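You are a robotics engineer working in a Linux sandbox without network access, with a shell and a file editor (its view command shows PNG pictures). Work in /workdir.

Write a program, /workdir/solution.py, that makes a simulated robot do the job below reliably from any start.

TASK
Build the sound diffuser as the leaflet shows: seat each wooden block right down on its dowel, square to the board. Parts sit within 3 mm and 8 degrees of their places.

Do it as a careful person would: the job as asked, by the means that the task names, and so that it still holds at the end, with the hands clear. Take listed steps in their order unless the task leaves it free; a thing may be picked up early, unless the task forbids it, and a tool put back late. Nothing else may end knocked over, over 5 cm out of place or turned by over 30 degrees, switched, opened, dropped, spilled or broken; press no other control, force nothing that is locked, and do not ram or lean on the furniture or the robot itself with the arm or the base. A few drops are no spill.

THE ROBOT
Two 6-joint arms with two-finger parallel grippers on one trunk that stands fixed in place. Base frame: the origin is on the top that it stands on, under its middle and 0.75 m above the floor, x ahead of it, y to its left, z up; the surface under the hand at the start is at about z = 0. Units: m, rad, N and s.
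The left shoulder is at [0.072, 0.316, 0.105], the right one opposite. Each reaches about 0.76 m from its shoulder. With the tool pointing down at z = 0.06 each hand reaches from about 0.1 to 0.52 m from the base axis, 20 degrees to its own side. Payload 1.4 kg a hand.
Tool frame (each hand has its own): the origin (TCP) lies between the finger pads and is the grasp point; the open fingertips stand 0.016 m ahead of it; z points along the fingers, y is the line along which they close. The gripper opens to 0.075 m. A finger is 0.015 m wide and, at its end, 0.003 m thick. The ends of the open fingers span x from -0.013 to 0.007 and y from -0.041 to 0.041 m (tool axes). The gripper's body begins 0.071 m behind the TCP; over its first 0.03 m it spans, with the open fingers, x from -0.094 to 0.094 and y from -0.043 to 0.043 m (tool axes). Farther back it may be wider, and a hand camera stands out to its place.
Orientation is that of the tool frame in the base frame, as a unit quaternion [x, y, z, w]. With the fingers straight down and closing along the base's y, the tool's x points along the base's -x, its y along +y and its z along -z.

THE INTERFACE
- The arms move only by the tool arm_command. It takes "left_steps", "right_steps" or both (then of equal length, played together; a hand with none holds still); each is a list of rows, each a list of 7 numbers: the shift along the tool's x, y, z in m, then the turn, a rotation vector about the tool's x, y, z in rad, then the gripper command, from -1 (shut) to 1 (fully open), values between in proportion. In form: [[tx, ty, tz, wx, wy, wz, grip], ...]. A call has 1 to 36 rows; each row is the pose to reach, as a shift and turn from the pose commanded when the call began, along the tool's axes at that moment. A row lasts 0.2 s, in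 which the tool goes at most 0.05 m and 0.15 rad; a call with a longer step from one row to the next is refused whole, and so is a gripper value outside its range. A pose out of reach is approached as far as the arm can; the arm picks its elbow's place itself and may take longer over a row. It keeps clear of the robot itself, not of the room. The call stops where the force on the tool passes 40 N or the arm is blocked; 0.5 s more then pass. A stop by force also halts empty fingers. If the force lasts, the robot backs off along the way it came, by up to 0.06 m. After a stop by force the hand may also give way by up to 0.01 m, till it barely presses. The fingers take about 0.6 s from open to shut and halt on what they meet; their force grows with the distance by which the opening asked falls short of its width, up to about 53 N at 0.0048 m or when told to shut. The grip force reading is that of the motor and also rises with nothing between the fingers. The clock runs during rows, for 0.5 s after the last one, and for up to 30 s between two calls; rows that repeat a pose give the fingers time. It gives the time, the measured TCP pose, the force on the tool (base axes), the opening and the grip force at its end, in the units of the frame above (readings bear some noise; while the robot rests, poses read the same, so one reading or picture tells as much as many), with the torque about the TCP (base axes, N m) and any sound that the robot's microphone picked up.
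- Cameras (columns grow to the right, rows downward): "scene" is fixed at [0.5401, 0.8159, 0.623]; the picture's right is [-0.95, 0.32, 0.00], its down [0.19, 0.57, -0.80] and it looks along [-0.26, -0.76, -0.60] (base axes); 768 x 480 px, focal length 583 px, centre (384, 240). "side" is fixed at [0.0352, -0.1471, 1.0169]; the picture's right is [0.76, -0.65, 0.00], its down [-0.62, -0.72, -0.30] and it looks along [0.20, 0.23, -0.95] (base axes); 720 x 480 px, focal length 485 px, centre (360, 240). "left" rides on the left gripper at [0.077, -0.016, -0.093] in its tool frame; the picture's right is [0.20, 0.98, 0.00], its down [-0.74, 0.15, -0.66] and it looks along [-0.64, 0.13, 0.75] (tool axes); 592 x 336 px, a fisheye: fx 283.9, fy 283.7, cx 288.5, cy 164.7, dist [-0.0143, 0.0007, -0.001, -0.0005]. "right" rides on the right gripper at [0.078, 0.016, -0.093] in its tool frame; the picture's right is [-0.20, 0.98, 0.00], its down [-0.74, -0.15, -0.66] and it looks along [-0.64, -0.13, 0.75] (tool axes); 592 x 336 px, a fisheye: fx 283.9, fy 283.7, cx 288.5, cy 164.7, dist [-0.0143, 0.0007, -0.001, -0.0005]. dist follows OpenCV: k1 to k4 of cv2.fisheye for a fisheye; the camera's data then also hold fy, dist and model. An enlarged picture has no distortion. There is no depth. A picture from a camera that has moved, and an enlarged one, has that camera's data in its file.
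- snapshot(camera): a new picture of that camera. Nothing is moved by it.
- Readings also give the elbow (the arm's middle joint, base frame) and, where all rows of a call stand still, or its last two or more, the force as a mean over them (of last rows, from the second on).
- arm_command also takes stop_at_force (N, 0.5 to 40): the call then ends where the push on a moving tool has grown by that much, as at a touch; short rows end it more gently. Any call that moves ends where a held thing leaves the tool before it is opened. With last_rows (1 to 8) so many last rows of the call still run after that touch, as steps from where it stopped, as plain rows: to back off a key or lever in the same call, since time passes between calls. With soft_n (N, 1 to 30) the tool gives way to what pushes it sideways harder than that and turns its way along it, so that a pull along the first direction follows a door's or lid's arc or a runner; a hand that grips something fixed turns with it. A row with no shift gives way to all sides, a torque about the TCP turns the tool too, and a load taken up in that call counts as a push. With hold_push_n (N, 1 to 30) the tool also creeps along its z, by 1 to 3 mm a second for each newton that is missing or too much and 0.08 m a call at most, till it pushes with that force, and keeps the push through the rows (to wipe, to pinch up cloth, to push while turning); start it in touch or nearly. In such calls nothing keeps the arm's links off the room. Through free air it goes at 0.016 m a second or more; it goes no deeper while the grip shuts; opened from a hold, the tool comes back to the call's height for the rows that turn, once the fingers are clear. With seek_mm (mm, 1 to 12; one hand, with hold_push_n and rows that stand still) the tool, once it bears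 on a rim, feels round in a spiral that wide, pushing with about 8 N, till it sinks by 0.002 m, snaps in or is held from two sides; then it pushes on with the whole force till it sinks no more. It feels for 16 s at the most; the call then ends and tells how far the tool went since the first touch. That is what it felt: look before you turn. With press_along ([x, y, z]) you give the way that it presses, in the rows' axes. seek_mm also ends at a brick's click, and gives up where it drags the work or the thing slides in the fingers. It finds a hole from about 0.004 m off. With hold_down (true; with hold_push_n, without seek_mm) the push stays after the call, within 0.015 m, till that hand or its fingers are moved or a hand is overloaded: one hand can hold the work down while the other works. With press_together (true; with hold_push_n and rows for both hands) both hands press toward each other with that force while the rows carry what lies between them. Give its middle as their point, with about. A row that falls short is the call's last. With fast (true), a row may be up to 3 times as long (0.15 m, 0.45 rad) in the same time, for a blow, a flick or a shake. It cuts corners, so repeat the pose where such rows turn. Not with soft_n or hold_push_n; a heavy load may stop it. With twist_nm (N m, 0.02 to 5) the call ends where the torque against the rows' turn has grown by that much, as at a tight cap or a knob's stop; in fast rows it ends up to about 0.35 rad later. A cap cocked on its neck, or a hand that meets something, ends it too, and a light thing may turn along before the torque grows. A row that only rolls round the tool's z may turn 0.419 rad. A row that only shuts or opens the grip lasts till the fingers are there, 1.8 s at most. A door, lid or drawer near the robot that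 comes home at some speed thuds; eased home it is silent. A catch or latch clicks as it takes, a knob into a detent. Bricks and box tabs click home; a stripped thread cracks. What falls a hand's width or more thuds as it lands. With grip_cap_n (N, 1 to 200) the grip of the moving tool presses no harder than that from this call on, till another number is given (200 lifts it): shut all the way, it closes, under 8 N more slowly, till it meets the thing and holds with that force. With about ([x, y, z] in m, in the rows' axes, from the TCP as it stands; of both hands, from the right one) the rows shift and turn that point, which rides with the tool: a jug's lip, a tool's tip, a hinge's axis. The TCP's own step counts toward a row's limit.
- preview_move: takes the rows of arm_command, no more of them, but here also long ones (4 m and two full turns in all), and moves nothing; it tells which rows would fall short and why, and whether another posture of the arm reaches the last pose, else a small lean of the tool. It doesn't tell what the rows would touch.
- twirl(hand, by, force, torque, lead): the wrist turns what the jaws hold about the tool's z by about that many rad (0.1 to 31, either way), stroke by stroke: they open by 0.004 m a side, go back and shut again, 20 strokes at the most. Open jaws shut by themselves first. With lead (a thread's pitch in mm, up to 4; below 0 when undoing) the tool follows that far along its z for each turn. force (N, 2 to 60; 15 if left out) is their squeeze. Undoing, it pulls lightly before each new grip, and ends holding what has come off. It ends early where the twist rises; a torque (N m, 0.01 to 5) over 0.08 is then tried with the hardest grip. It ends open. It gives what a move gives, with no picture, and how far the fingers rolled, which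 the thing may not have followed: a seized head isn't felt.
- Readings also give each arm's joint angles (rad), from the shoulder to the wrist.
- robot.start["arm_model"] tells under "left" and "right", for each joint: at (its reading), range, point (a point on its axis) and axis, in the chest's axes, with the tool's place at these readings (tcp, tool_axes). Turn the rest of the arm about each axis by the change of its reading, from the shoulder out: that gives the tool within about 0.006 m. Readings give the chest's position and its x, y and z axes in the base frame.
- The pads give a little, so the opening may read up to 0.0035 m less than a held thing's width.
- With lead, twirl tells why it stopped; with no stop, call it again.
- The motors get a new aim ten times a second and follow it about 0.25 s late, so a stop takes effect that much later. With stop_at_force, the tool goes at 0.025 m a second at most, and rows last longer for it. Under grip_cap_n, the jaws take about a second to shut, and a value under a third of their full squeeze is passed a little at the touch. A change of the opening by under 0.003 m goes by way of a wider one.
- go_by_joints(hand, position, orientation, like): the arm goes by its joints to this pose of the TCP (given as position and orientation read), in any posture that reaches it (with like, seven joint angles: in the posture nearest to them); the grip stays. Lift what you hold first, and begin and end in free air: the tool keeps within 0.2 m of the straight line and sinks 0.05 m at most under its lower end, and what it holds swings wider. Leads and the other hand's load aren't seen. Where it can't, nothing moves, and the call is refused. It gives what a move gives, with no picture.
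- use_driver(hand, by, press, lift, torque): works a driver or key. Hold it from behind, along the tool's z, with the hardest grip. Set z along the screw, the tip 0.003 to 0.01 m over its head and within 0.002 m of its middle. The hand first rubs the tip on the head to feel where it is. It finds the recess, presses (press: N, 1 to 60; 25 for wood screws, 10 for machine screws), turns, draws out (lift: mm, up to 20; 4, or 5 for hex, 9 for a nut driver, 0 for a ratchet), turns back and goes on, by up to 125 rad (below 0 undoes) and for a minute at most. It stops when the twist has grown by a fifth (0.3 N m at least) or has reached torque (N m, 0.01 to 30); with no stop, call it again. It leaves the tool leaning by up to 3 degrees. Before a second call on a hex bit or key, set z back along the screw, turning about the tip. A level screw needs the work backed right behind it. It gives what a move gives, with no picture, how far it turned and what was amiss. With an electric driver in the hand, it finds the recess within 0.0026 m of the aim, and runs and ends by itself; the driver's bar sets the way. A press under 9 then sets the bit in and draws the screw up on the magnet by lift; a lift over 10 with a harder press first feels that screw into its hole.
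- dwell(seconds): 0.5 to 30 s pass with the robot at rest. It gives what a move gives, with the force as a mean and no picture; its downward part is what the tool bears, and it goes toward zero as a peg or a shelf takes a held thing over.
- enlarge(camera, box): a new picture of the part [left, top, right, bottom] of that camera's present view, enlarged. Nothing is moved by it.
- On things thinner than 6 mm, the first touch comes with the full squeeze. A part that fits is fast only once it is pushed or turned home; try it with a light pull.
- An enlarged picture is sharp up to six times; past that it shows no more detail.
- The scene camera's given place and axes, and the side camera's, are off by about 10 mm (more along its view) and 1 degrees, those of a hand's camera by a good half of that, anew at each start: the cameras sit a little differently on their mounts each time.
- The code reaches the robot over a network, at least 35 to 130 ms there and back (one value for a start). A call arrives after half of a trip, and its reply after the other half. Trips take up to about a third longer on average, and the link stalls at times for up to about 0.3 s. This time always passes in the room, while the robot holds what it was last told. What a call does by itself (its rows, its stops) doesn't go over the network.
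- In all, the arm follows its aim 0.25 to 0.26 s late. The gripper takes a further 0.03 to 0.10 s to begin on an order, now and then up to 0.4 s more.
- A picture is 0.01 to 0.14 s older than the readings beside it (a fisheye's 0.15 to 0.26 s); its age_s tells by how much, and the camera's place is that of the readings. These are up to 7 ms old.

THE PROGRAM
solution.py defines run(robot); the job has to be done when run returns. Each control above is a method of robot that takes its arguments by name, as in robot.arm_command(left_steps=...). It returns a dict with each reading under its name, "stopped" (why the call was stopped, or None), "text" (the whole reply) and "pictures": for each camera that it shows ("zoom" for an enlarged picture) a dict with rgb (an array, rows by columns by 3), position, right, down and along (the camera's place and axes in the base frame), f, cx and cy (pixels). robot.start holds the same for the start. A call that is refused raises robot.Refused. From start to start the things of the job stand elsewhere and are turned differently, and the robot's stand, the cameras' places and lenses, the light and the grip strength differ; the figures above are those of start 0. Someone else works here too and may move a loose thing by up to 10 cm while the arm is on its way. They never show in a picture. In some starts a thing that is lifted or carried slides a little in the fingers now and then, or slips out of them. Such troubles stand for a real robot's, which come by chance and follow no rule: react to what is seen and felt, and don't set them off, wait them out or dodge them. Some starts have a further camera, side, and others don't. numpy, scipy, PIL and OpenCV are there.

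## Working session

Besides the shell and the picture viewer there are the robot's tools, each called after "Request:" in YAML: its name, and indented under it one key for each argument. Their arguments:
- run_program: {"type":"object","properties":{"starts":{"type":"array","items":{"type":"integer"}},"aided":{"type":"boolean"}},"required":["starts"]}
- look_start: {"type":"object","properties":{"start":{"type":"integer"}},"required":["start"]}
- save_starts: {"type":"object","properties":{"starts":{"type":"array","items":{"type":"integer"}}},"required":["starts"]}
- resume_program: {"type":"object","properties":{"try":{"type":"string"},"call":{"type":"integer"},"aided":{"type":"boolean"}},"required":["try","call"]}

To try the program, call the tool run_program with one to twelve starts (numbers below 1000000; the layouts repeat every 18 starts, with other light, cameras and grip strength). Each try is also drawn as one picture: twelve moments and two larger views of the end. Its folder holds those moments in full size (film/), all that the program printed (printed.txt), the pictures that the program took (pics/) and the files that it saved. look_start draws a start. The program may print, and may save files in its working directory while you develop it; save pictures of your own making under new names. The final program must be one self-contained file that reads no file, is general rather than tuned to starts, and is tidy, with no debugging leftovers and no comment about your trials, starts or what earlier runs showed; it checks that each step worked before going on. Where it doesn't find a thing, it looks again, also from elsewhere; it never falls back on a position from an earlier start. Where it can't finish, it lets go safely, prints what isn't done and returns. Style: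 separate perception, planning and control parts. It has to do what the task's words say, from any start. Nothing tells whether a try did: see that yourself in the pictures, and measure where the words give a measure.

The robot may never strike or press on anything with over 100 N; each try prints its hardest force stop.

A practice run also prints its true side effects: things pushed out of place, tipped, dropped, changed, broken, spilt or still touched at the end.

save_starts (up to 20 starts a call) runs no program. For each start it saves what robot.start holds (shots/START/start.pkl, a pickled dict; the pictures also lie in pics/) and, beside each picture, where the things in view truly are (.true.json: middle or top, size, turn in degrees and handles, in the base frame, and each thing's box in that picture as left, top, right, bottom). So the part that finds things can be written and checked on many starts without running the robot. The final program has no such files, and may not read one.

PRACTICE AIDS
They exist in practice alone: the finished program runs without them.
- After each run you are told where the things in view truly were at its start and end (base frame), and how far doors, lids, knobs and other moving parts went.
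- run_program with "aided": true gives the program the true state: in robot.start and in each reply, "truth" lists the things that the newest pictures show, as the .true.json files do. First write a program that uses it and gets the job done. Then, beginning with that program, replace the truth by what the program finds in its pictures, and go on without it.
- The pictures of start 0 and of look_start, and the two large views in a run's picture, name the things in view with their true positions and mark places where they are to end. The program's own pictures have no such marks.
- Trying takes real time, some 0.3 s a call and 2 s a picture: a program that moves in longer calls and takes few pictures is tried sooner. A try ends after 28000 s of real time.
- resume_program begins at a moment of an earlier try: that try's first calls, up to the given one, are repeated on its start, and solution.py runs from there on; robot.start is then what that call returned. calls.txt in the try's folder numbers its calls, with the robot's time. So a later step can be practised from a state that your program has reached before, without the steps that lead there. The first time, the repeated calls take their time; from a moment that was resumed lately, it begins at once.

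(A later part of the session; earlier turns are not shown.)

```bash
cd /workdir && cat parts/35_room.py && cat tmp/plan.py && cat dev/lib.py && cat dev/build.sh && ls runs/031_start96 | head -50
```

```text
# ======================================================================================
# Perception: the room as a whole
# ======================================================================================

# The robot's own body between the arms, as boxes: the trunk, and the foot and the pole of its mast.
TRUNK = ((upright([-0.1, 0, 0.04]), np.array([0.11, 0.25, 0.05])),
         (upright([0, 0, 0.025]), np.array([0.045, 0.045, 0.025])),
         (upright([-0.03, 0, 0.3]), np.array([0.05, 0.025, 0.3])))


class Clutter:
    """Whatever else stands on the table: the space behind which too few pictures show the bare table."""

    STEP, HEIGHT = 0.01, 0.155

    def __init__(self):
        self.places = table_grid(self.STEP)[:, :, None] + np.outer(np.arange(0, self.HEIGHT + 0.06, self.STEP), UP)
        self.free = self.places[..., 2] > self.HEIGHT
        self.field = None
        self.settle([])

    def carve(self, views, bodies):
        looks, clear = np.zeros((2, *self.free.shape))
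        solids = [carry(pose, box_corners(half)) for pose, half in (body.boxes[0] for body in bodies)]
        for view in views:
            rough = cv2.morphologyEx(np.log(view.smooth + 15), cv2.MORPH_GRADIENT, np.ones((3, 3))).max(2) > 0.22
            bare = cv2.erode(view.colours["table"] * ~rough, np.ones((2, 2)))
            pixels = view.project(self.places)
            shown = view.shows(pixels, 1) & (sample(view.cover(map(view.local, solids), 2), pixels) == 0)
            looks += shown
            clear += shown & (sample(bare, pixels) > 127)
        self.free |= (clear > 0.3 * looks) | (clear > 3) & (self.places[..., 2] > 0)
        self.settle(bodies)

    def settle(self, bodies):
        """Leave out the known bodies, specks and what would float, and measure the distances to the rest."""
        for body in bodies:
            self.free |= (box_distance(*body.boxes[0], self.places[:, :, 1]) < body.surround)[..., None]
        heights = np.logical_and.accumulate(~self.free, axis=2).sum(2)
        patches = ndimage.label(heights, np.ones((3, 3)))[0]
        heights = ndimage.grey_closing(heights * (np.bincount(patches.ravel()) > 3)[patches], 3)
        standing = np.arange(self.free.shape[2]) < heights[..., None]
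        self.field = (ndimage.distance_transform_edt(~standing) - ndimage.distance_transform_edt(standing)) * self.STEP

    def distance(self, points):
        at = (points - self.places[0, 0, 0]) / self.STEP
        above = np.maximum(points[..., 2] - self.places[0, 0, -1, 2], 0)
        return ndimage.map_coordinates(self.field, np.moveaxis(at, -1, 0), order=1, mode="nearest") + above


class Room:
    """The board and the blocks, kept up to date from pictures; those in a hand are only counted."""

    SUREST = doubt([0.0005, 0.0005, 0.0002], [0.2, 0.2, 0.6])

    def __init__(self):
        self.board, self.blocks, self.carried, self.clutter = None, [], [], Clutter()

    def hand_out(self, block):
        self.blocks.remove(block)
        self.carried.append(block)
        block.cell, block.proven, block.searches = None, True, 0

    def take_back(self, block):
        self.carried.remove(block)
        self.blocks.append(block)

    def bodies(self, *without):
        """The board and the blocks whose places are known."""
        blocks = [block for block in self.blocks if not block.lost and block not in without]
        return blocks if self.board is None else [self.board, *blocks]

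    def boxes(self, *without):
        return [box for body in self.bodies(*without) + self.lost() for box in body.boxes] + list(TRUNK)

    def loose(self, kind=None):
        return [block for block in self.blocks if block.cell is None and not block.lost and kind in (None, block.kind)]

    def seated(self):
        return {block.cell: block for block in self.blocks if block.cell is not None}

    def lost(self):
        return [block for block in self.blocks if block.lost]

    def missing(self):
        """The kinds of which fewer blocks are known than the leaflet uses."""
        known = [block.kind for block in self.blocks + self.carried]
        return [kind for kind in LENGTHS if known.count(kind) < sum(row.count(kind) for row in PLAN)]

    def in_doubt(self, kind):
        return kind in self.missing() or not all(block.proven for block in self.loose(kind))

    def forget_unproven(self, kind):
        self.blocks = [block for block in self.blocks if block.proven or block.kind != kind]

    def open_cells(self, kind):
        return [cell for cell in CELLS if PLAN[cell[0]][cell[1]] == kind and cell not in self.seated()]

    def crooked(self):
        """The seated blocks that are not right down or not square to the board."""
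        return [block for block in self.seated().values() if block.foot[2] > BOARD_TOP + 0.0025
                or abs(off_square(yaw_of(block.pose) - yaw_of(self.board.pose))) > np.radians(5)]

    def vague_distance(self, points):
        """How far points are from the clutter, and from where a lost block may now be."""
        distances = [box_distance(upright(block.pose[:3, 3] * [1, 1, 0]), np.array([0.12, 0.12, block.length]), points)
                     for block in self.lost()]
        return np.min([self.clutter.distance(points)] + distances, axis=0)

    def locate(self, view, covariance, believed=None, reaches=(12, 7, 4, 2.5)):
        """Fit a view to the room, and the blocks with it. Gives the view's covariance, or None."""
        blocks = [block for block in self.blocks if not block.lost and view.shows(view.project(block.skin)).any()]
        former = {thing: thing.pose for thing in [view, *blocks]}
        free = {view: covariance, **{block: block.doubt for block in blocks}}
        edges = fit(view, [self.board, *blocks], free, reaches=reaches, believed=believed)
        confirmed = 0
        for body in edges.bodies:
            count, share = edges.support(body)
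            confirmed += count * (share > 0.6)
            if body is not self.board and (count < 8 or share <= 0.6):
                body.pose = former.pop(body)
        if confirmed < 12 or confirmed < 0.35 * len(edges.owner):
            for thing, pose in former.items():
                thing.pose = pose
            return None
        for block in blocks:
            if block in former:
                block.doubt = np.diag(np.minimum(np.diag(block.doubt), np.diag(edges.doubts[block] + self.SUREST)))
        return edges.doubts[view]

    def review(self, view):
        """Mark the blocks that a located view should show and does not, and see if one was only moved aside."""
        for block in self.blocks:
            if view.f * WIDTH / norm(block.pose[:3, 3] - view.eye) > 16 and (block.proven or not block.lost):
                in_sight, share, colour = evidence(view, block, self.bodies(block))
                if in_sight > 0.4 and share > 0.7 and colour > 0.4:
                    block.lost = False
                    self.check_way_up(view, block)
                elif in_sight > 0.4 and share < (0.55 if colour < 0.15 else 0.35):
                    block.lost = True
        for block in self.lost():
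            if block.proven and block.stands:
                for found in find_blocks(view, self.bodies(), [block.kind]):
                    if block.lost and norm(found.pose[:3, 3] - block.pose[:3, 3]) < 0.12:
                        block.pose, block.doubt, block.lost, block.proven = found.pose, found.doubt, False, False

    def check_way_up(self, view, block):
        if np.isfinite(block.way_up):
            block.way_up += hole_evidence(view, block, self.bodies(block))
        if block.way_up < 0:
            block.pose, block.way_up = block.pose @ frame(turn([np.pi, 0, 0])), -block.way_up

    def seek(self, views, points):
        """Look round some points for the lost and missing blocks, however they may lie."""
        area = np.column_stack([points.min(0), points.max(0)])[:2].ravel()
        for kind in LENGTHS:
            while kind in self.missing() + [block.kind for block in self.lost()]:
                block = find_strayed(views, kind, self.bodies(), area)
                if block is None:
                    break
                for view in views:
                    self.check_way_up(view, block)
                self.enter(block)

    def enter(self, found):
        """Take a block that was found for the nearest lost one of its kind, or for one that was missing."""
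        gaps = {block: norm(block.pose[:3, 3] - found.pose[:3, 3]) for block in self.lost() if block.kind == found.kind}
        if gaps:
            block = min(gaps, key=lambda block: (block.cell is not None and gaps[block] > 0.003, gaps[block]))
            block.lost = False
            if block.cell is None or gaps[block] > 0.003:
                block.pose, block.doubt, block.way_up = found.pose, found.doubt, found.way_up
                block.cell, block.proven = None, False
        else:
            self.blocks.append(found)
            self.clutter.settle(self.bodies())

    def collect(self, views):
        """Find the blocks in located views, and keep those that the views together bear out best."""
        for view in views:
            self.blocks += find_blocks(view, self.bodies())
        for _ in range(2):
            for view in views:
                self.locate(view, doubt(0.002, 0.3), reaches=(6, 4, 2.5))
        credits = {block: sum(credit(view, block, self.bodies(block)) for view in views) for block in self.blocks}
        self.blocks = []
        for block in sorted(credits, key=credits.get, reverse=True):
            if credits[block] > 0 and block.kind in self.missing():
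                self.blocks.append(block)
        self.clutter.carve(views, self.bodies())
import sys; sys.path.insert(0,'/workdir/dev')
from lib import *
class R: pass
def setpose(arm,tool):
    arm.readings[arm.side+'_position']=tool[:3,3]; arm.readings[arm.side+'_orientation']=Rotation.from_matrix(tool[:3,:3]).as_quat()
for n in map(int,sys.argv[1:]):
    r=R(); r.start=pickle.load(open(f'/workdir/shots/{n}/start.pkl','rb'))
    t0=time.time(); job=Job(r); room=job.room
    room.board,room.blocks=truth_of(n); room.clutter.free[:]=True
    yb=room.board.pose[1,3]; xb=room.board.pose[0,3]
    P=room.clutter.places
    for x,y,rad,h in ((.08,-.375,.03,.065),(.04,-.465,.03,.07),(-.09,-.465,.015,.03),(.03,-.58,.07,.13)):
        room.clutter.free[(np.hypot(P[...,0]-xb-x,P[...,1]-yb-y)<rad)&(P[...,2]<h)]=False
    room.clutter.free[(P[...,0]>xb+.15)&(P[...,1]<yb+.15)&(P[...,2]<.15)]=False
    room.clutter.settle(room.bodies())
    def park(arm):
        h=.9*SIDES[arm.side]; setpose(arm,pointing([*arm.linkage.base+.32*np.array([np.cos(h),np.sin(h)]),.26],h,.6)); arm.readings[arm.side+'_grip_width']=OPEN; arm.asked_opening=OPEN
    for a in job.arms: park(a)
    out=[]; worst=1
    for kind in LENGTHS:
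        for _ in range(12):
            if not room.loose(kind): break
            m=job.chooser.next_move(kind)
            if m is None: out.append('NONE'); break
            a=m.arm; park(a.other); b=m.block
            def route(tool):
                global worst
                sp=job.space(a); q=next(sp.routes(a.angles,a.linkage.solve(tool)),None); setpose(a,tool)
                if q is None: return 'X'
                qs=np.vstack([s+np.outer(np.linspace(0,1,20),e-s) for s,e in zip(q,q[1:])]); g=sp.clearances(qs)[0].min(); worst=min(worst,g)
                return str(len(q)-1)
            r1=route(backed(b.pose@m.grip,HOVER)); setpose(a,shifted(b.pose@m.grip,UP*LIFT))
            room.blocks.remove(b); a.held,a.grip=b,m.grip; a.readings[a.side+'_grip_width']=.04; a.asked_opening=0
            r2=route(shifted(m.goal,way_in(room,b,m.cell)[0] if m.cell else UP*LIFT)@m.grip)
            b.pose,b.cell=m.goal,m.cell; room.blocks.append(b); a.held=None; setpose(a,backed(b.pose@m.grip,.7*HOVER)); a.readings[a.side+'_grip_width']=AJAR; a.asked_opening=OPEN
            out.append(f"{a.side[0]}{np.degrees(np.arccos(-m.grip[2,2]))*np.sign(-m.grip[2,0]):.0f}{'' if m.cell else 'R'}:{m.strain:.1f}/{r1}{r2}")
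    print(n,len(room.seated()),f'{time.time()-t0:.0f}s gap {worst*1000:.0f}',' '.join(out),len(job.arms[0].lookouts),flush=True)
import glob,sys,pickle,json,os,time
_src=''.join(open(f).read() for f in sorted(glob.glob('/workdir/parts/*.py')))
open('/workdir/tmp/_all.py','w').write(_src)
exec(compile(_src,'/workdir/tmp/_all.py','exec'))
np.set_printoptions(precision=3,suppress=True,linewidth=200)
YB=[.18,-.02,-.02,.08,.08,.08,.08,.18,.13,.13,.08,.08,.08,.03,.08,-.12,.08,-.02]
def truth_of(n):
    i=n%18; seen={}
    for c in ['side','scene','left','right']:
        for t in json.load(open(f'/workdir/shots/{i}/pics/000_{c}.true.json'))['things']:
            if 'wooden' in t['name']: seen[tuple(t['centre'])]=t
    bl=[Block(t['name'].split()[0],upright([*t['centre'][:2],t['size'][2]/2],np.radians(t['yaw']))) for t in seen.values()]
    return Board(upright([.32 if i==13 else .37,YB[i],0])),bl
def draw(view,edges,k=1,gamma=.7):
    im=(255*(view.rgb[...,::-1]/255)**gamma).astype(np.uint8)
    im=cv2.resize(im,None,fx=k,fy=k,interpolation=cv2.INTER_CUBIC)
    for e in (edges if isinstance(edges,list) else [edges]):
        if not len(e.owner): continue
        px=e.seen()[1]
        ok=np.ones(len(px),bool)
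        if hasattr(e,'found'):
            _,g,w=e.misses(1.3); ok=(abs(g)<1.3)&(w>0)
        for p,o in zip(px,ok): cv2.circle(im,tuple(np.rint(((p+.5)*k-.5)*8).astype(int).tolist()),8,(0,255,0) if o else (255,0,255),-1,cv2.LINE_AA,3)
    return im
def sheet(ims,n,path='/workdir/tmp/a.png',size=None):
    h=max(i.shape[0] for i in ims); w=max(i.shape[1] for i in ims)
    out=np.zeros((-(-len(ims)//n)*h,n*w,3),np.uint8)
    for k,i in enumerate(ims): out[k//n*h:k//n*h+i.shape[0],k%n*w:k%n*w+i.shape[1]]=i
    if size: out=cv2.resize(out,None,fx=size,fy=size,interpolation=cv2.INTER_AREA)
    cv2.imwrite(path,out)
#!/bin/bash
# build.sh [final]
cd /workdir
if [ "$1" = final ]; then cat parts/*.py > solution.py; else cat parts/*.py dev/debug.py $1 > solution.py; fi
python3 -m py_compile solution.py && mkdir -p tmp/bak && tar czf tmp/bak/$(date +%d%H%M%S).tgz parts dev && wc -l solution.py
calls.txt
dbg
fallen351.pkl
fallen445.pkl
fallen471.pkl
fallen492.pkl
fallen516.pkl
fallen540.pkl
fallen565.pkl
fallen590.pkl
film
film.png
loads.pkl
log.txt
pics
printed.txt
rec.pkl
solution.py
```

```bash
cd /workdir && cat dev/debug.py && tail -60 runs/031_start96/log.txt | cut -c1-220 && ls tmp/*.py
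```

```text
# ---------------------------------------------------------------- development hooks
import os, pickle, time, traceback
np.set_printoptions(precision=1, suppress=True, linewidth=220)
class D:
    out = None; n = 0; pics = 0; rec = []; job = None; dir = '.'; draw = True; t = 0; truth = None
def log(*a):
    print(f'[{D.n} {D.t:.0f}s]', *a, file=D.out, flush=True)
def mm(tw): return np.r_[tw[:3] * 1000, np.degrees(tw[3:])]
def overlay(view, edges, k=2):
    im = (255 * (view.rgb[..., ::-1] / 255) ** .6).astype(np.uint8)
    im[view.masked] = im[view.masked] * .75 + np.array([40, 0, 0])
    im = cv2.resize(im, None, fx=k, fy=k, interpolation=cv2.INTER_CUBIC)
    for px, ok in edges:
        for p, o in zip(px, ok):
            cv2.circle(im, tuple(np.rint(((p + .5) * k - .5) * 8).astype(int).tolist()), 9, (0, 255, 0) if o else (255, 0, 255), -1, cv2.LINE_AA, 3)
    return im
def marks(e):
    if not len(e.owner): return np.zeros((0, 2)), []
    e.search(3); _, g, w = e.misses(1.3)
    return e.seen()[1], (abs(g) < 1.3) & (w > 0)
def save(view, tag):
    if not D.draw: return
    room = D.job.room
    es = getattr(view, 'marks', []) + ([marks(Edges(view, room.bodies()))] if room.board else [])
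    im = overlay(view, es, 2 if view.fisheye is not None else 1.5)
    cv2.putText(im, tag, (5, 20), 0, .7, (0, 255, 255), 2)
    cv2.imwrite(f'{D.dir}/dbg/{tag}.jpg', im)
class Recorder:
    def __init__(s, robot): s.robot = robot; s.start = robot.start; s.Refused = robot.Refused
    def __getattr__(s, name):
        def call(**k):
            r = getattr(s.robot, name)(**k); D.n += 1; D.t = r.get('time', D.t); D.truth = r.get('truth', D.truth)
            D.rec.append((name, k, r)); watch()
            if name == 'preview_move' and 'short' in r['text']: log('   preview', r['text'][:260])
            for l in r.get('text', '').split('\n'):
                if 'leant' in l or name == 'arm_command' and 'would meet' in l: log('   ###', l[:200])
            if name == 'arm_command':
                h = 'left' if 'left_steps' in k else 'right'; rows = k[h + '_steps']
                o = {a: b for a, b in k.items() if 'steps' not in a}
                if r['stopped'] or VERBOSE:
                    log('   cmd', h[0], len(rows), mm(np.array(rows[-1][:6])), o, 'F', np.array(r[h + '_force']), 'w %.1f' % (1000 * r[h + '_grip_width']), r['stopped'] or '', *[l for l in r['text'].split('\n') if 'sound' in l.lower() or 'heard' in l.lower()])
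            return r
        return call
VERBOSE = False
def wrap(cls, name, after=None, before=None):
    f = getattr(cls, name)
    def g(self, *a, **k):
        c = before(self, *a, **k) if before else None
        r = f(self, *a, **k)
        if after: after(self, r, c, *a, **k)
        return r
    setattr(cls, name, g)
def where(b):
    p = inverse(D.job.room.board.pose) @ b.pose; f = carry(p, -UP * b.length / 2)
    c = min(CELLS, key=lambda c: norm(CELLS[c] - f[:2]))
    ang = np.degrees([p[0, 2], p[1, 2], off_square(yaw_of(p))])
    if norm(CELLS[c] - f[:2]) < .025: return f'{b.kind}@{c} {(f - [*CELLS[c], BOARD_TOP]) * 1000} {ang}'
    return f'{b.kind} {b.foot * 1000} {ang}'
def after_look(eyes, r, c, arm, *a, **k):
    save(D.view, f'{D.n:03d}')
    log('look', arm.side[0], 'ok' if r is not None else 'UNLOCATED', 'moved', mm(twist_between(c, arm.pose)), where(arm.held) if arm.held else '', 'lost:' + str([b.kind for b in eyes.room.blocks if b.lost]) if any(b.lost for b in eyes.room.blocks) else '')
def after_load(eyes, r, c, arm, view):
    b = arm.held
    m = view.masked; view.masked = c[1]
    view.marks = [marks(Edges(view, [b], eyes.room.bodies()))]; view.masked = m
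    log('   load', r, len(view.marks[0][1]), '%.2f' % np.mean(view.marks[0][1]) if len(view.marks[0][1]) else '', 'change', mm(twist_between(inverse(c[0]), inverse(arm.grip))), 'vs plan', mm(twist_between(inverse(D.move.grip), inverse(arm.grip))))
def keep_view(eyes, r, c, *a): D.view = r
def keep_job(job, r, c, *a): D.job = job
wrap(Job, '__init__', keep_job)
wrap(Eyes, 'hand_view', keep_view)
wrap(Eyes, 'look', after_look, lambda eyes, arm, *a, **k: arm.pose)
wrap(Eyes, 'measure_load', after_load, lambda eyes, arm, view: (arm.grip, view.masked.copy()))
def before_take(job, m):
    D.move = m; log('=== TAKE', m.arm.side, where(m.block), 'tilt %.0f' % np.degrees(np.arccos(-m.grip[2, 2])), '' if m.block.stands else 'FALLEN z %s goal z %s' % (m.block.pose[:3, 2].round(2).tolist(), m.goal[:3, 2].round(2).tolist()), 'to', m.cell or m.goal[:2, 3] * 1000, 'strain %.1f' % m.strain, 'heading %.0f' % np.degrees(yaw_of(m.goal @ m.grip @ frame(FINGERS_DOWN))))
wrap(Job, 'take', None, before_take)
wrap(Job, 'seat', lambda job, r, c, m: log('--- SEATED', where(m.block)), lambda job, m: log('--- seat', [x * 1000 for x in way_in(job.room, m.block, m.cell) or []]))
def after_in(eyes, r, c, fixed, hand):
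    for i, v in enumerate([v for _, v in fixed] + [v for _, _, v in hand]): save(v, f's{D.n:03d}_{i:02d}')
    room = eyes.room
    log('board', room.board.pose[:3, 3] * 1000, 'yaw %.2f' % np.degrees(yaw_of(room.board.pose)), 'blocks', len(room.blocks), 'missing', room.missing(), 'fixed', list(eyes.corrections))
    for arm in eyes.arms: log(arm.side, 'mount', (arm.mount - inverse(frame(Rotation.from_quat(D.start[arm.side + '_orientation']).as_matrix(), D.start[arm.side + '_position'])) @ View(arm.first_picture).given)[:3, 3] * 1000, 'joints', np.degrees(arm.calibration.causes[:10]), 'base', arm.calibration.causes[10:13] * 1000, 'tool', arm.calibration.causes[16:19] * 1000)
    h = (room.clutter.field <= 0).sum(2)[::-1, ::-1]
    im = cv2.cvtColor(cv2.resize((h * 16).clip(0, 255).astype(np.uint8), None, fx=8, fy=8, interpolation=cv2.INTER_NEAREST), cv2.COLOR_GRAY2BGR)
    for b in room.bodies():
        p = carry(b.pose, box_corners(b.half))[:, :2]
        cv2.polylines(im, [cv2.convexHull(np.column_stack([(WORK_AREA[3] - .005 - p[:, 1]) * 800, (WORK_AREA[1] - .005 - p[:, 0]) * 800]).astype(np.int32))], True, (0, 200, 0))
    cv2.imwrite(f'{D.dir}/dbg/clutter.jpg', im)
wrap(Eyes, 'take_in', after_in)
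def print(*a, **k):
    if 'file' in k: return __import__('builtins').print(*a, **k)
    log('!!!', *a); __import__('builtins').print(D.n, *a)
def watch():
    for t in D.truth or []:
        if 'centre' not in t: continue
        key = t['name']; c = np.array(t['centre']); known = D.places.setdefault(key, [])
        held = [a for a in D.job.arms if a.held is not None and norm(a.pose[:3, 3] - c) < .1] if D.job else []
        if 'wooden' in key and not held and all(norm(c - k) > .003 for k in known) and D.job and D.job.room.board and not any(norm(b.pose[:3, 3] - c) < .02 for b in (D.job.room.blocks if D.job else [])):
            known.append(c); log('   truth', key, c * 1000, 'yaw', t.get('yaw'), 'tilt', t.get('tilt'))
D.places = {}
_run = run
def run(robot):
    os.makedirs(D.dir + '/dbg', exist_ok=True); D.out = open(D.dir + '/log.txt', 'w'); D.start = robot.start
    t = time.time()
    try:
        _run(Recorder(robot))
    except Exception:
        log(traceback.format_exc()); print(traceback.format_exc()[-300:])
    finally:
        if D.job and D.job.room.board:
            for b in D.job.room.blocks: log('END', where(b), 'LOST' * b.lost)
        log('real time', round(time.time() - t), 'cpu', round(time.process_time()))
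        if D.dir == '.': pickle.dump((robot.start, D.rec), open('rec.pkl', 'wb'))
D.loads = []
def dump_load(eyes, arm, view):
    held = arm.held; board = eyes.room.board.pose
    truth = [t for t in D.truth or [] if t['name'].startswith(held.kind + ' wooden')]
    D.loads.append(dict(n=D.n, side=arm.side, kind=held.kind, mount=arm.mount, opening=arm.opening, first=arm.first_grip, grip=arm.grip, plan=D.move.grip, board=board, truth=truth, tone=eyes.tones[arm.side], fresh=D.fresh, blocks=[(b.kind, b.pose) for b in eyes.room.blocks]))
    D.fresh = False
def after_look2(eyes, r, c, arm, *a, **k):
    if D.loads and D.loads[-1]['n'] == D.n: D.loads[-1].update(pose=D.view.pose, after=arm.grip, located=r is not None)
def fresh(*a): D.fresh = True
wrap(Eyes, 'measure_load', None, dump_load); wrap(Eyes, 'look', after_look2); wrap(Job, 'take', None, fresh)
_run2 = run
def run(robot):
    try: _run2(robot)
    finally: pickle.dump(D.loads, open(D.dir + '/loads.pkl', 'wb'))

D.fallen = []
def slim(v):
    return dict(picture=v.picture, pose=v.pose, masked=np.packbits(v.masked), tone=v.tone)
_classify = classify
def classify(view, table):
    view.tone = table; _classify(view, table)
_find_strayed = find_strayed
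def find_strayed(views, kind, known, area):
    t = time.process_time(); b = _find_strayed(views, kind, known, area)
    log('find_strayed', kind, len(views), 'views', '%.0fs' % (time.process_time() - t), b and (b.pose[:3, 3] * 1000, b.pose[:3, 2].round(2).tolist(), 'rests', b.rests, [round(credit(v, b, known), 2) for v in views], [round(float(hole_evidence(v, b, known)), 2) for v in views]))
    pickle.dump(dict(views=[slim(v) for v in views], kind=kind, board=known[0].pose, blocks=[(k.kind, k.pose) for k in known[1:]], area=area, found=b and b.pose, truth=[x for x in D.truth or [] if x['name'].startswith(kind + ' w')]), open(f'{D.dir}/fallen{D.n:03d}.pkl', 'wb'))
    for i, v in enumerate(views):
        v.marks = [marks(Edges(v, [b], known))] if b else []
        save(v, f'f{D.n:03d}_{i}')
    return b
wrap(Job, 'inspect', lambda job, r, c: [log('INSPECTED', where(b)) for b in job.room.blocks if b in job.room.crooked()])
wrap(Job, 'sweep', None, lambda job: log('SWEEP', job.room.missing()))
wrap(Room, 'check_way_up', lambda room, r, c, v, b: log('   way up', b.kind, '%.2f' % b.way_up, 'FLIPPED') if c[:3, 2] @ b.pose[:3, 2] < 0 else None, lambda room, v, b: b.pose)
[445 772s] find_strayed longest 6 views 12s (array([491.1, 178.5,  28. ]), [-0.08, 1.0, -0.02], 'rests', np.False_, [-0.0, np.float64(0.34), -0.0, np.float64(0.39), np.float64(0.3), np.float64(0.19)], [0.0, 0.0, 0.0, 0.0
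[445 772s] SWEEP ['longest']
[448 772s] look l UNLOCATED moved [-0.2  0.3 -0.1  0.   0.1  0.1]  
[452 796s] look l ok moved [ 0.5  0.3 -0.1  0.1  0.   0.1]  
[457 809s] look l UNLOCATED moved [-0.4 -0.2  0.  -0.1 -0.  -0.1]  
[461 820s] look l ok moved [-0.2 -0.3 -0.1  0.  -0.   0. ]  
[466 836s] look l ok moved [ 0.6 -0.2  0.6 -0.1 -0.1  0. ]  
[471 846s] find_strayed longest 5 views 11s (array([481.6, 173.2,  46.7]), [-0.24, 0.91, 0.35], 'rests', np.False_, [np.float64(0.12), np.float64(-0.0), -0.0, np.float64(0.28), np.float64(0.17)], [0.0, 0.0, 0.0, 0.0, 0.0
[471 846s] === TAKE left longest [494.2 125.7  28.4] [-13.7  51.9  27. ] tilt 15 FALLEN z [-0.24, 0.91, 0.35] goal z [0.0, 0.0, 1.0] to [180.  90.] strain 0.0 heading 0
[475 868s] look l ok moved [ 0.7  0.7 -0.4  0.1  0.1  0.1]  lost:['longest']
[475 868s] !!! the longest block is not where it was
[478 868s] look l ok moved [ 0.1  0.1 -0.  -0.   0.   0. ]  lost:['longest']
[481 874s] look l ok moved [-0.   0.2 -0.6  0.1 -0.   0. ]  lost:['longest']
[484 877s] look l ok moved [-0.5 -1.   0.4 -0.2  0.1 -0.3]  lost:['longest']
[487 880s] look l ok moved [ 0.4  1.1 -0.3  0.1 -0.1  0.1]  lost:['longest']
[492 887s] find_strayed longest 6 views 13s (array([491.4, 178.5,  26.9]), [0.09, -1.0, -0.0], 'rests', np.False_, [np.float64(0.58), np.float64(0.13), np.float64(0.61), np.float64(0.54), np.float64(0.56), np.float64(0.2
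[492 887s] SWEEP ['longest']
[495 887s] look l UNLOCATED moved [-0.5 -0.6  0.2 -0.1  0.  -0. ]  
[499 915s] look l ok moved [ 0.2  0.2  0.2  0.  -0.   0. ]  
[504 928s] look l UNLOCATED moved [-0.2 -0.2 -0.2 -0.   0.  -0. ]  
[508 935s] look l ok moved [ 0.8  0.4  0.4  0.  -0.1  0.1]  
[511 939s] look l ok moved [-0.  -0.4 -0.4 -0.1  0.  -0. ]  
[516 948s] find_strayed longest 5 views 11s (array([486.2, 176.8,  33.7]), [0.08, -1.0, 0.02], 'rests', np.False_, [-0.0, np.float64(0.2), -0.0, np.float64(0.27), np.float64(0.14)], [0.0, 0.0, 0.0, 0.0, 0.0])
[516 948s] === TAKE left longest [481.9 229.1  32.6] [  4.6 -57.1   3.8] tilt 135 FALLEN z [0.08, -1.0, 0.02] goal z [0.5, -0.87, 0.0] to [ 280. -130.] strain 3.0 heading -60
[520 971s] look l ok moved [-0.3 -0.2  0.   0.1  0.1  0. ]  lost:['longest']
[520 971s] !!! the longest block is not where it was
[523 971s] look l ok moved [ 0.  -0.1  0.   0.   0.   0. ]  lost:['longest']
[528 987s] look l ok moved [ 0.3  1.3 -0.1 -0.  -0.  -0. ]  lost:['longest']
[532 999s] look l ok moved [ 0.1 -0.8  0.2 -0.1 -0.1  0. ]  lost:['longest']
[536 1010s] look l ok moved [-0.8 -0.6 -0.6 -0.1  0.1 -0.2]  lost:['longest']
[540 1016s] find_strayed longest 6 views 14s (array([491.2, 178.6,  27.1]), [0.09, -1.0, -0.0], 'rests', np.False_, [np.float64(0.55), np.float64(0.61), np.float64(0.48), np.float64(0.13), np.float64(0.56), np.float64(0.
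[540 1016s] SWEEP ['longest']
[543 1016s] look l UNLOCATED moved [ 0.2  0.5  0.3  0.1 -0.   0.1]  
[547 1042s] look l UNLOCATED moved [ 0.  0.  0.  0. -0.  0.]  
[551 1049s] look l ok moved [ 0.5  0.5  0.1  0.  -0.1  0.1]  
[555 1057s] look l ok moved [-0.2 -1.1  0.1 -0.  -0.  -0.2]  
[559 1067s] look l ok moved [-0.3  0.5  0.9 -0.2 -0.   0.1]  
[565 1080s] find_strayed longest 5 views 11s (array([492.7, 179.6,  24.9]), [-0.07, 1.0, -0.03], 'rests', np.False_, [-0.0, np.float64(0.22), -0.0, np.float64(0.31), np.float64(0.18)], [0.0, 0.0, 0.0, 0.0, 0.0])
[565 1080s] SWEEP ['longest']
[568 1080s] look l UNLOCATED moved [ 0.   0.1 -0.8  0.2  0.1  0. ]  
[572 1107s] look l ok moved [-0.   0.3  0.2  0.   0.1  0. ]  
[577 1122s] look l UNLOCATED moved [ 0.  -0.2 -0.2 -0.  -0.1 -0. ]  
[581 1132s] look l ok moved [ 0.5  0.1  0.3  0.  -0.   0.1]  
[585 1141s] look l ok moved [-0.2  0.2 -0.1  0.1 -0.   0. ]  
[590 1150s] find_strayed longest 5 views 11s (array([490.2, 178.4,  27.7]), [0.07, -1.0, 0.01], 'rests', np.False_, [-0.0, np.float64(0.53), -0.0, np.float64(0.3), np.float64(0.18)], [0.0, 0.0, 0.0, 0.0, 0.0])
[590 1150s] !!! Not done: no longest block in row 1, column 3.
[590 1150s] END short@(1, 1) [0.3 0.2 0.2] [0.  0.2 0.6] 
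[590 1150s] END short@(2, 2) [-0.3 -0.2  0.3] [-0.3  0.1  0.4] 
[590 1150s] END short@(3, 0) [ 0.2 -0.   0.2] [-0.4 -0.1 -0.2] 
[590 1150s] END medium@(0, 1) [ 0.4  0.1 -0. ] [-0.  -0.1 -0.6] 
[590 1150s] END medium@(2, 0) [ 0.2 -0.4  0.2] [-0.1  0.1 -0.6] 
[590 1150s] END medium@(3, 3) [ 0.5 -0.3 -0.1] [-0.3  0.2  0.7] 
[590 1150s] END long@(0, 0) [ 0.2 -0.3 -0. ] [-0.1  0.1  0.5] 
[590 1150s] END long@(1, 2) [-0.3 -0.3  0.2] [ 0.1 -0.   0.5] 
[590 1150s] END long@(2, 3) [ 0.2 -0.2 -0. ] [-0.1  0.1  0.3] 
[590 1150s] END long@(3, 1) [ 0.1 -0.   0.2] [-0.1  0.   0.4] 
[590 1150s] END longest@(1, 3) [-0.1 -0.2  0.1] [ 0.   0.1 -0. ] 
[590 1150s] END longest@(2, 1) [-0.1  0.1  0.3] [0.1 0.  0.3] 
[590 1150s] END longest [486.6 230.8  27.3] [  3.9 -57.2   3.6] 
[590 1150s] real time 1345 cpu 223
tmp/_all.py
tmp/_rep.py
tmp/ang.py
tmp/bare.py
tmp/bare2.py
tmp/bear.py
tmp/bias.py
tmp/boot.py
tmp/both.py
tmp/carve_dump.py
tmp/col.py
tmp/cv.py
tmp/d33.py
tmp/det.py
tmp/dia.py
tmp/drops.py
tmp/e1.py
tmp/e2.py
tmp/e3.py
tmp/edit1.py
tmp/edit2.py
tmp/edit3.py
tmp/edit4.py
tmp/edit5.py
tmp/edit6.py
tmp/err.py
tmp/exp1.py
tmp/fe.py
tmp/fe1.py
tmp/fe10.py
tmp/fe2.py
tmp/fe3.py
tmp/fe4.py
tmp/fe5.py
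tmp/fe6.py
tmp/fe7.py
tmp/fe8.py
tmp/fe9.py
tmp/fin.py
tmp/final_v1.py
tmp/fine.py
tmp/g.py
tmp/geo.py
tmp/ghost.py
tmp/heldcol.py
tmp/k.py
tmp/leant.py
tmp/leant2.py
tmp/leant3.py
tmp/leant4.py
tmp/look.py
tmp/m.py
tmp/m2.py
tmp/m3.py
tmp/m4.py
tmp/mkfall.py
tmp/mkfall2.py
tmp/noside.py
tmp/oor.py
tmp/p0.py
tmp/park.py
tmp/plan.py
tmp/plan2.py
tmp/plan3.py
tmp/probe.py
tmp/probefit.py
tmp/probefit2.py
tmp/q.py
tmp/r30.py
tmp/r38.py
tmp/r52.py
tmp/room38.py
tmp/self.py
tmp/self2.py
tmp/self3.py
tmp/self4.py
tmp/shorts.py
tmp/showloads.py
tmp/side.py
tmp/side2.py
tmp/sl2.py
tmp/sl3.py
tmp/sl4.py
tmp/sl5.py
tmp/slide.py
tmp/sub.py
tmp/surv.py
tmp/three.py
tmp/thud.py
tmp/tone2.py
tmp/tone3.py
tmp/wedge.py
tmp/wind.py
```

```bash
cd /workdir && cat parts/00_head.py parts/50_control.py parts/15_arm_model.py
```

```text
"""Builds the sound diffuser of the leaflet: thirteen wooden blocks, each seated on its dowel.

The parts of this file, in order: what is known beforehand, geometry, the arms as models, perception,
planning, control and the job itself. Lengths are in metres and poses are 4 x 4 matrices. The "room"
frame is the base frame as the cameras see it, tied to the board.
"""
import itertools

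import cv2
import numpy as np
from scipy import ndimage
from scipy.linalg import block_diag
from scipy.sparse.csgraph import dijkstra
from scipy.spatial.transform import Rotation

# ======================================================================================
# The kit and the robot
# ======================================================================================

WIDTH = 0.040
LENGTHS = {"short": 0.030, "medium": 0.055, "long": 0.080, "longest": 0.105}  # the leaflet's order
PLAN = (("long", "medium", "longest", None),  # the leaflet's view from above, red strip at the bottom
        (None, "short", "long", "longest"),
        ("medium", "longest", "short", "long"),
        ("short", "long", None, "medium"))
PITCH = 0.0416
BOARD_SIDE, BOARD_TOP = 0.196, 0.018
DOWEL_RADIUS, DOWEL_TOP, DOWEL_CHAMFER = 0.0048, 0.0337, 0.0012
STRIP = (-0.0953, -0.0868, -0.0503, 0.0503)  # x from, to, y from, to on the board
BEVEL = 0.0006
CELLS = {(i, j): np.array([(1.5 - i) * PITCH, (1.5 - j) * PITCH])
         for i in range(4) for j in range(4) if PLAN[i][j]}

SIDES = {"left": 1.0, "right": -1.0}
FULL_OPENING = 0.075
TIP = 0.016  # how far the fingertips stand ahead of the TCP


# ======================================================================================
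# Control: one arm with its gripper and camera
# ======================================================================================


class Setback(Exception):
    """A step did not work; the job takes stock and tries again."""


class Arm:
    """Moves one arm to poses in the room, as its calibration says that they must be read."""

    ROW_SHIFT, ROW_TURN, CALL_ROWS = 0.035, 0.12, 26
    OUT_OF_REACH = "out of reach"
    MOST_FRICTION = 20.0  # newtons; a greater force comes from something that the tool bears on

    def __init__(self, robot, side, readings):
        self.robot, self.side, self.readings = robot, side, readings
        chest = frame_of(readings["chest axes"], readings["chest position"])
        self.linkage = Linkage(readings["arm_model"][side], chest)
        self.calibration = Calibration(self.linkage)
        self.first_picture = readings["pictures"][side]
        self.mount = inverse(self.read) @ View(self.first_picture).given
        self.lookouts = high_postures(self)
        self.asked_opening = FULL_OPENING
        self.other = None
        self.aim = self.read
        self.held = self.grip = self.first_grip = None
        self.span = WIDTH  # the width of what the fingers are to hold
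        self.mishaps = []  # poses of the tool that were aimed at when something went wrong
        self.patience = 1.5  # a pose near more mishaps than this is not tried again

    @property
    def read(self):
        rotation = Rotation.from_quat(self.readings[self.side + "_orientation"]).as_matrix()
        return frame(rotation, self.readings[self.side + "_position"])

    @property
    def angles(self):
        return self.linkage.solve(self.read)

    @property
    def pose(self):
        return self.calibration.true(self.read)

    @property
    def opening(self):
        return self.readings[self.side + "_grip_width"]

    @property
    def grips(self):
        return abs(self.opening - self.span) < 0.004

    @property
    def blank(self):
        """A view of the hand's camera that only tells which parts of it the gripper leaves free."""
        return self.view_of(self.first_picture, self.read)

    def view_of(self, picture, read):
        """The view of a picture that was taken at this reading."""
        view = View(picture)
        view.pose = self.calibration.true(read) @ self.mount
        Fingers(self.opening).mask_in(view, self.mount, 0.0015)
        return view

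    def link_balls(self, count):
        """Balls in the room that cover so many of the links: turret, upper arm and forearm."""
        _, joints, axes = self.linkage.forward(self.angles)
        foot, shoulder, elbow, wrist = np.array([[*self.linkage.base, 0.03]]), joints[:, 1], joints[:, 2], joints[:, 3]
        crook = elbow + 0.055 * unit(np.cross(wrist - elbow, axes[:, 2]))
        links = (foot, shoulder, 2), (shoulder, elbow, 6), (crook, wrist, 6)
        return np.vstack([balls_along(*link, 0.05)[0] for link in links[:count]])

    def balls(self):
        """Balls in the room that cover the whole arm as it stands."""
        gripper = gripper_balls(self.opening, SIDES[self.side])
        gripper[:, :3] = carry(self.pose, gripper[:, :3])
        return np.vstack([gripper, self.link_balls(3)])

    def rows(self, start, poses):
        """A call's rows through these poses, their turns running on past half a circle."""
        steps = inverse(start) @ poses
        turns = turn_of(steps)
        for before, after in zip(turns, turns[1:]):
            if norm(after - before) > np.pi:
                after -= 2 * np.pi * unit(after)
        grip = np.full(len(steps), 2 * self.asked_opening / FULL_OPENING - 1)
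        return {self.side + "_steps": np.column_stack([steps[:, :3, 3], turns, grip]).tolist()}

    def can_follow(self, postures):
        """Whether a way through these postures keeps clear of the robot itself, by its own reckoning."""
        lengths = np.r_[0, np.cumsum(np.linalg.norm(np.diff(postures, axis=0), axis=1))]
        along = np.linspace(0, lengths[-1], 31)[1:]
        poses = self.linkage.forward(np.column_stack([np.interp(along, lengths, joint) for joint in postures.T]))[0]
        try:
            return "would meet" not in self.robot.preview_move(**self.rows(self.read, poses))["text"]
        except self.robot.Refused:
            return True

    def play(self, poses, **options):
        """Send rows through these poses as they are to be read. Gives the reason of a stop, if any."""
        self.aim = self.read
        for some in np.array_split(poses, -(-len(poses) // self.CALL_ROWS)):
            try:
                reply = self.robot.arm_command(**self.rows(self.aim, some), **options)
            except self.robot.Refused as refusal:
                raise Setback(f"a move of the {self.side} arm was refused: {refusal}") from refusal
            self.readings.update(reply)
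            stopped = reply["stopped"] or (self.OUT_OF_REACH if self.OUT_OF_REACH in reply["text"] else None)
            self.aim = self.read if stopped else some[-1]
            if self.held is not None and not self.grips:
                raise Setback(f"the {self.held.kind} block left the {self.side} hand")
            if stopped:
                return stopped
        return None

    def follow(self, postures):
        """Go through postures in free air, easing into and out of each."""
        poses = []
        for start, end in zip(postures, postures[1:]):
            tools = self.linkage.forward(start + np.outer(np.linspace(0, 1, 21), end - start))[0]
            steps = twist_between(tools[:-1], tools[1:]).reshape(-1, 2, 3)
            count = int(1.6 * 20 * (np.linalg.norm(steps, axis=2) / [self.ROW_SHIFT, self.ROW_TURN]).max()) + 2
            shares = (1 - np.cos(np.linspace(0, np.pi, count + 1)[1:])) / 2
            poses += list(self.linkage.forward(start + np.outer(shares, end - start))[0])
        stopped = self.play(np.array(poses + poses[-1:] * 2))
        if stopped:
            raise Setback(f"the {self.side} arm was stopped on its way: {stopped}")

    def slide(self, goal, pace=0.012, **options):
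        """Go straight to a pose, `pace` metres a row. Gives the reason of a stop, if any."""
        start = self.pose
        twist = twist_between(start, goal)
        count = int(max(norm(twist[:3]), 0.2 * norm(twist[3:])) / pace) + 1
        poses = self.calibration.read(between(start, goal, np.arange(1, count + 1) / count))
        return self.play(np.concatenate([poses, poses[[-1, -1]]]), **options)

    def miss(self, goal, point):
        """How far a point of the tool's frame is from where the goal puts it, height counting less
        and every degree of the tool's turn as half a millimetre."""
        pose = self.pose
        shift = (carry(pose, point) - carry(goal, point)) * [1, 1, 0.4]
        return max(norm(shift), 0.03 * norm(twist_between(pose, goal)[3:]))

    def settle(self, goal, within, point=PAD):
        """Take out by the readings what the joints' friction left of the way, unless something holds the tool."""
        for _ in range(5):
            miss = self.miss(goal, point)
            if miss < within:
                return
            stopped = self.slide(between(self.pose, goal, [0.75 if miss < 0.002 else 1.0])[0])
            if stopped == self.OUT_OF_REACH:
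                return
            if stopped:
                raise Setback(f"the {self.side} hand met something: {stopped}")
            if norm(self.readings[self.side + "_force"]) > self.MOST_FRICTION:
                self.relax()
                return

    def relax(self):
        """Take back what was commanded beyond the thing that the tool bears on."""
        self.play(np.array([self.read @ inverse(self.aim) @ self.read]))

    def set_opening(self, opening):
        self.asked_opening = opening
        self.play(np.array([self.read] * 3))


# ======================================================================================
# The arms as models: joints, shape, and how the true tool differs from the one that is read
# ======================================================================================


class Linkage:
    """The six joints of one arm: a turret, three joints in an upright plane, a swivel and a roll."""

    MOVING = [0, 1, 3, 4, 5, 6]

    def __init__(self, model, chest):
        self.rest = np.array(model["at"])[self.MOVING]
        self.limits = np.array(model["range"])[self.MOVING]
        self.points = carry(chest, np.array(model["point"])[self.MOVING])
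        self.axes = unit(np.array(model["axis"])[self.MOVING] @ chest[:3, :3].T)
        self.tool = chest @ frame_of(model["tool_axes"], model["tcp"])
        wrist = self.points[5] + self.axes[5] * ((self.points[4] - self.points[5]) @ self.axes[5])
        self.wrist = carry(inverse(self.tool), wrist)
        self.base = self.points[0, :2]
        self.shoulder = np.array([norm(self.points[1, :2] - self.base), self.points[1, 2]])
        self.links = np.linalg.norm(np.diff([*self.points[1:4], wrist], axis=0), axis=1)
        at_rest = self.bends(self.tool)
        self.signs = np.sign(self.bends(self.forward(self.rest + 0.01)[0][0]) - at_rest)
        self.zeros = self.rest - self.signs * at_rest

    def forward(self, angles):
        """For each row of angles: the tool's pose, and a point on each joint's axis and that axis."""
        moved = frame(position=np.zeros((len(np.atleast_2d(angles)), 3)))
        points, axes = [], []
        for point, axis, change in zip(self.points, self.axes, np.atleast_2d(angles - self.rest).T):
            points.append(moved[:, :3, :3] @ point + moved[:, :3, 3])
            axes.append(moved[:, :3, :3] @ axis)
            rotation = turn(np.outer(change, axis))
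            moved = moved @ frame(rotation, point - rotation @ point)
        return moved @ self.tool, np.stack(points, 1), np.stack(axes, 1)

    def bends(self, tools):
        """The joints' geometric angles; the elbow's is zero where the tool is out of reach."""
        upper, fore, hand = self.links
        x, y, z = (tools[..., :3, k] for k in range(3))
        wrist = tools[..., :3, 3] + tools[..., :3, :3] @ self.wrist
        away = wrist[..., :2] - self.base
        turret = np.arctan2(away[..., 1], away[..., 0])
        cos, sin = np.cos(turret), np.sin(turret)
        pitch = np.arctan2(z[..., 0] * cos + z[..., 1] * sin, z[..., 2]) % (2 * np.pi)
        swivel = np.arcsin(np.clip(z[..., 1] * cos - z[..., 0] * sin, -1, 1))
        out = np.linalg.norm(away, axis=-1) - hand * np.sin(pitch) - self.shoulder[0]
        up = wrist[..., 2] - hand * np.cos(pitch) - self.shoulder[1]
        elbow = np.arccos(np.clip((out ** 2 + up ** 2 - upper ** 2 - fore ** 2) / (2 * upper * fore), -1, 1))
        shoulder = np.arctan2(out, up) - np.arctan2(fore * np.sin(elbow), upper + fore * np.cos(elbow))
        pivot = np.stack([np.cos(pitch) * cos, np.cos(pitch) * sin, -np.sin(pitch)], -1)
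        roll = np.arctan2((pivot * y).sum(-1), (pivot * x).sum(-1))
        return np.stack([turret, shoulder, elbow, pitch - shoulder - elbow, swivel, roll], -1)

    def solve(self, tools):
        return self.bends(tools) * self.signs + self.zeros

    def slack(self, angles):
        """How many radians a posture is from the nearest end of a joint, or from a stretched elbow."""
        ends = np.minimum(angles - self.limits[:, 0], self.limits[:, 1] - angles).min(-1)
        bends = (angles - self.zeros) * self.signs
        return np.minimum(ends, np.minimum((bends[..., 2] - 0.3) / 2, 1.2 - np.abs(bends[..., 4])))


def gripper_balls(opening, side):
    """Balls (x, y, z, radius) in the tool frame that cover the fingers, the gripper and its camera."""
    balls = []
    for z in (0.014, 0.008, 0.0, -0.01, -0.022, -0.036, -0.052, -0.068):
        radius = np.interp(z, (-0.07, -0.04, -0.012, TIP), (0.031, 0.019, 0.0074, 0.004)) / 2
        ends = -0.004 - 0.95 * (TIP - z) + radius, 0.0065 - radius
        for x in np.linspace(*ends, 2 + int((ends[1] - ends[0]) / (0.008 + 1.5 * radius))):
            balls += [(x, sign * (opening / 2 + radius), z, radius) for sign in (-1, 1)]
        if radius > 0.005:  # the finger's outer ridge
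            balls += [(0.002, sign * (opening / 2 + 2 * radius - 0.004), z, 0.004) for sign in (-1, 1)]
    balls += [(x, sign * (opening / 2 + y), z, 0.008) for sign in (-1, 1) for y in (0.008, 0.02)
              for x, z in ((-0.057, -0.045), (-0.072, -0.051), (-0.088, -0.055))]  # where the fingers flare out
    balls += [(x, y, -0.087, 0.017) for x in (-0.078, -0.05, -0.023, 0.004) for y in (-0.04, -0.014, 0.014, 0.04)]
    balls += [(x, -0.01 * side, -0.12, 0.014) for x in (0.01, 0.035, 0.06)]
    balls += [(0.089, -0.017 * side, -0.112, 0.027), (-0.044, 0, -0.13, 0.042), (-0.044, 0, -0.18, 0.06)]
    return np.array(balls)


def balls_along(starts, ends, count, radius):
    points = starts[:, None] + np.linspace(0, 1, count)[:, None] * (ends - starts)[:, None]
    return np.concatenate([points, np.full(points.shape[:2] + (1,), radius)], -1)


class Calibration:
    """Learns from located pictures where the tool truly is when the joints read given angles.

    The difference is put down to offsets and sag of the joints, to the place of the arm's base and of
    the camera, and to a small remainder that holds only near the last picture.
    """

    SPREADS = np.r_[np.radians([1.2, 1.2, 1.2, 3, 3, 3]), np.radians([2, 2, 3, 3]),
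                    [0.01] * 3, np.radians([1] * 3), [0.0015] * 3, np.radians([0.7] * 3),
                    [0.0008] * 3, np.radians([0.2] * 3)]
    PICTURE_NOISE = doubt(0.0003, 0.08)

    def __init__(self, linkage):
        self.linkage = linkage
        self.causes = np.zeros(len(self.SPREADS))
        self.covariance = np.diag(self.SPREADS ** 2)
        self.last_angles = linkage.rest

    def effects(self, angles):
        """For each row of angles: the tool's twist for a unit of each cause."""
        tools, points, axes = self.linkage.forward(angles)
        tcp = tools[:, None, :3, 3]
        base_axes, tool_axes = np.broadcast_to(np.eye(3), (len(tools), 3, 3)), transposed(tools[:, :3, :3])

        def slide(along):
            return np.concatenate([along, 0 * along], -1)

        def swing(about, at):
            return np.concatenate([np.cross(about, tcp - at), about], -1)

        joints = swing(axes, points)
        sag = joints[:, 1:5] * joints[:, 1:5, 2:3]
        return transposed(np.concatenate([joints, sag, slide(base_axes), swing(base_axes, points[:, :1]),
                                          slide(tool_axes), swing(tool_axes, tcp),
                                          slide(base_axes), swing(base_axes, tcp)], 1))

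    def error(self, angles):
        return (self.effects(angles) @ self.causes).reshape(np.shape(angles))

    def true(self, read):
        return nudged(read, self.error(self.linkage.solve(read)))

    def read(self, true):
        """What has to be read for the tool to be truly there."""
        read = true
        for _ in range(3):
            read = nudged(true, -self.error(self.linkage.solve(read)))
        return read

    def arrive(self, angles):
        """Let the remainder fade with the way from the last picture, and give the tool's covariance."""
        kept = np.exp(-norm(angles - self.last_angles) / 0.8 - 0.05)
        fade = np.r_[np.ones(len(self.causes) - 6), [kept] * 6]
        self.causes *= fade
        self.covariance = self.covariance * np.outer(fade, fade) + np.diag((1 - fade ** 2) * self.SPREADS ** 2)
        self.last_angles = angles
        effects = self.effects(angles)[0]
        return effects @ self.covariance @ effects.T + self.PICTURE_NOISE

    def learn(self, before, after, twist):
        """Take in that a picture moved the tool by this twist and narrowed its covariance."""
        gain = self.covariance @ self.effects(self.last_angles)[0].T @ np.linalg.inv(before)
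        self.causes += gain @ twist
        self.covariance -= gain @ (before - after) @ gain.T
```

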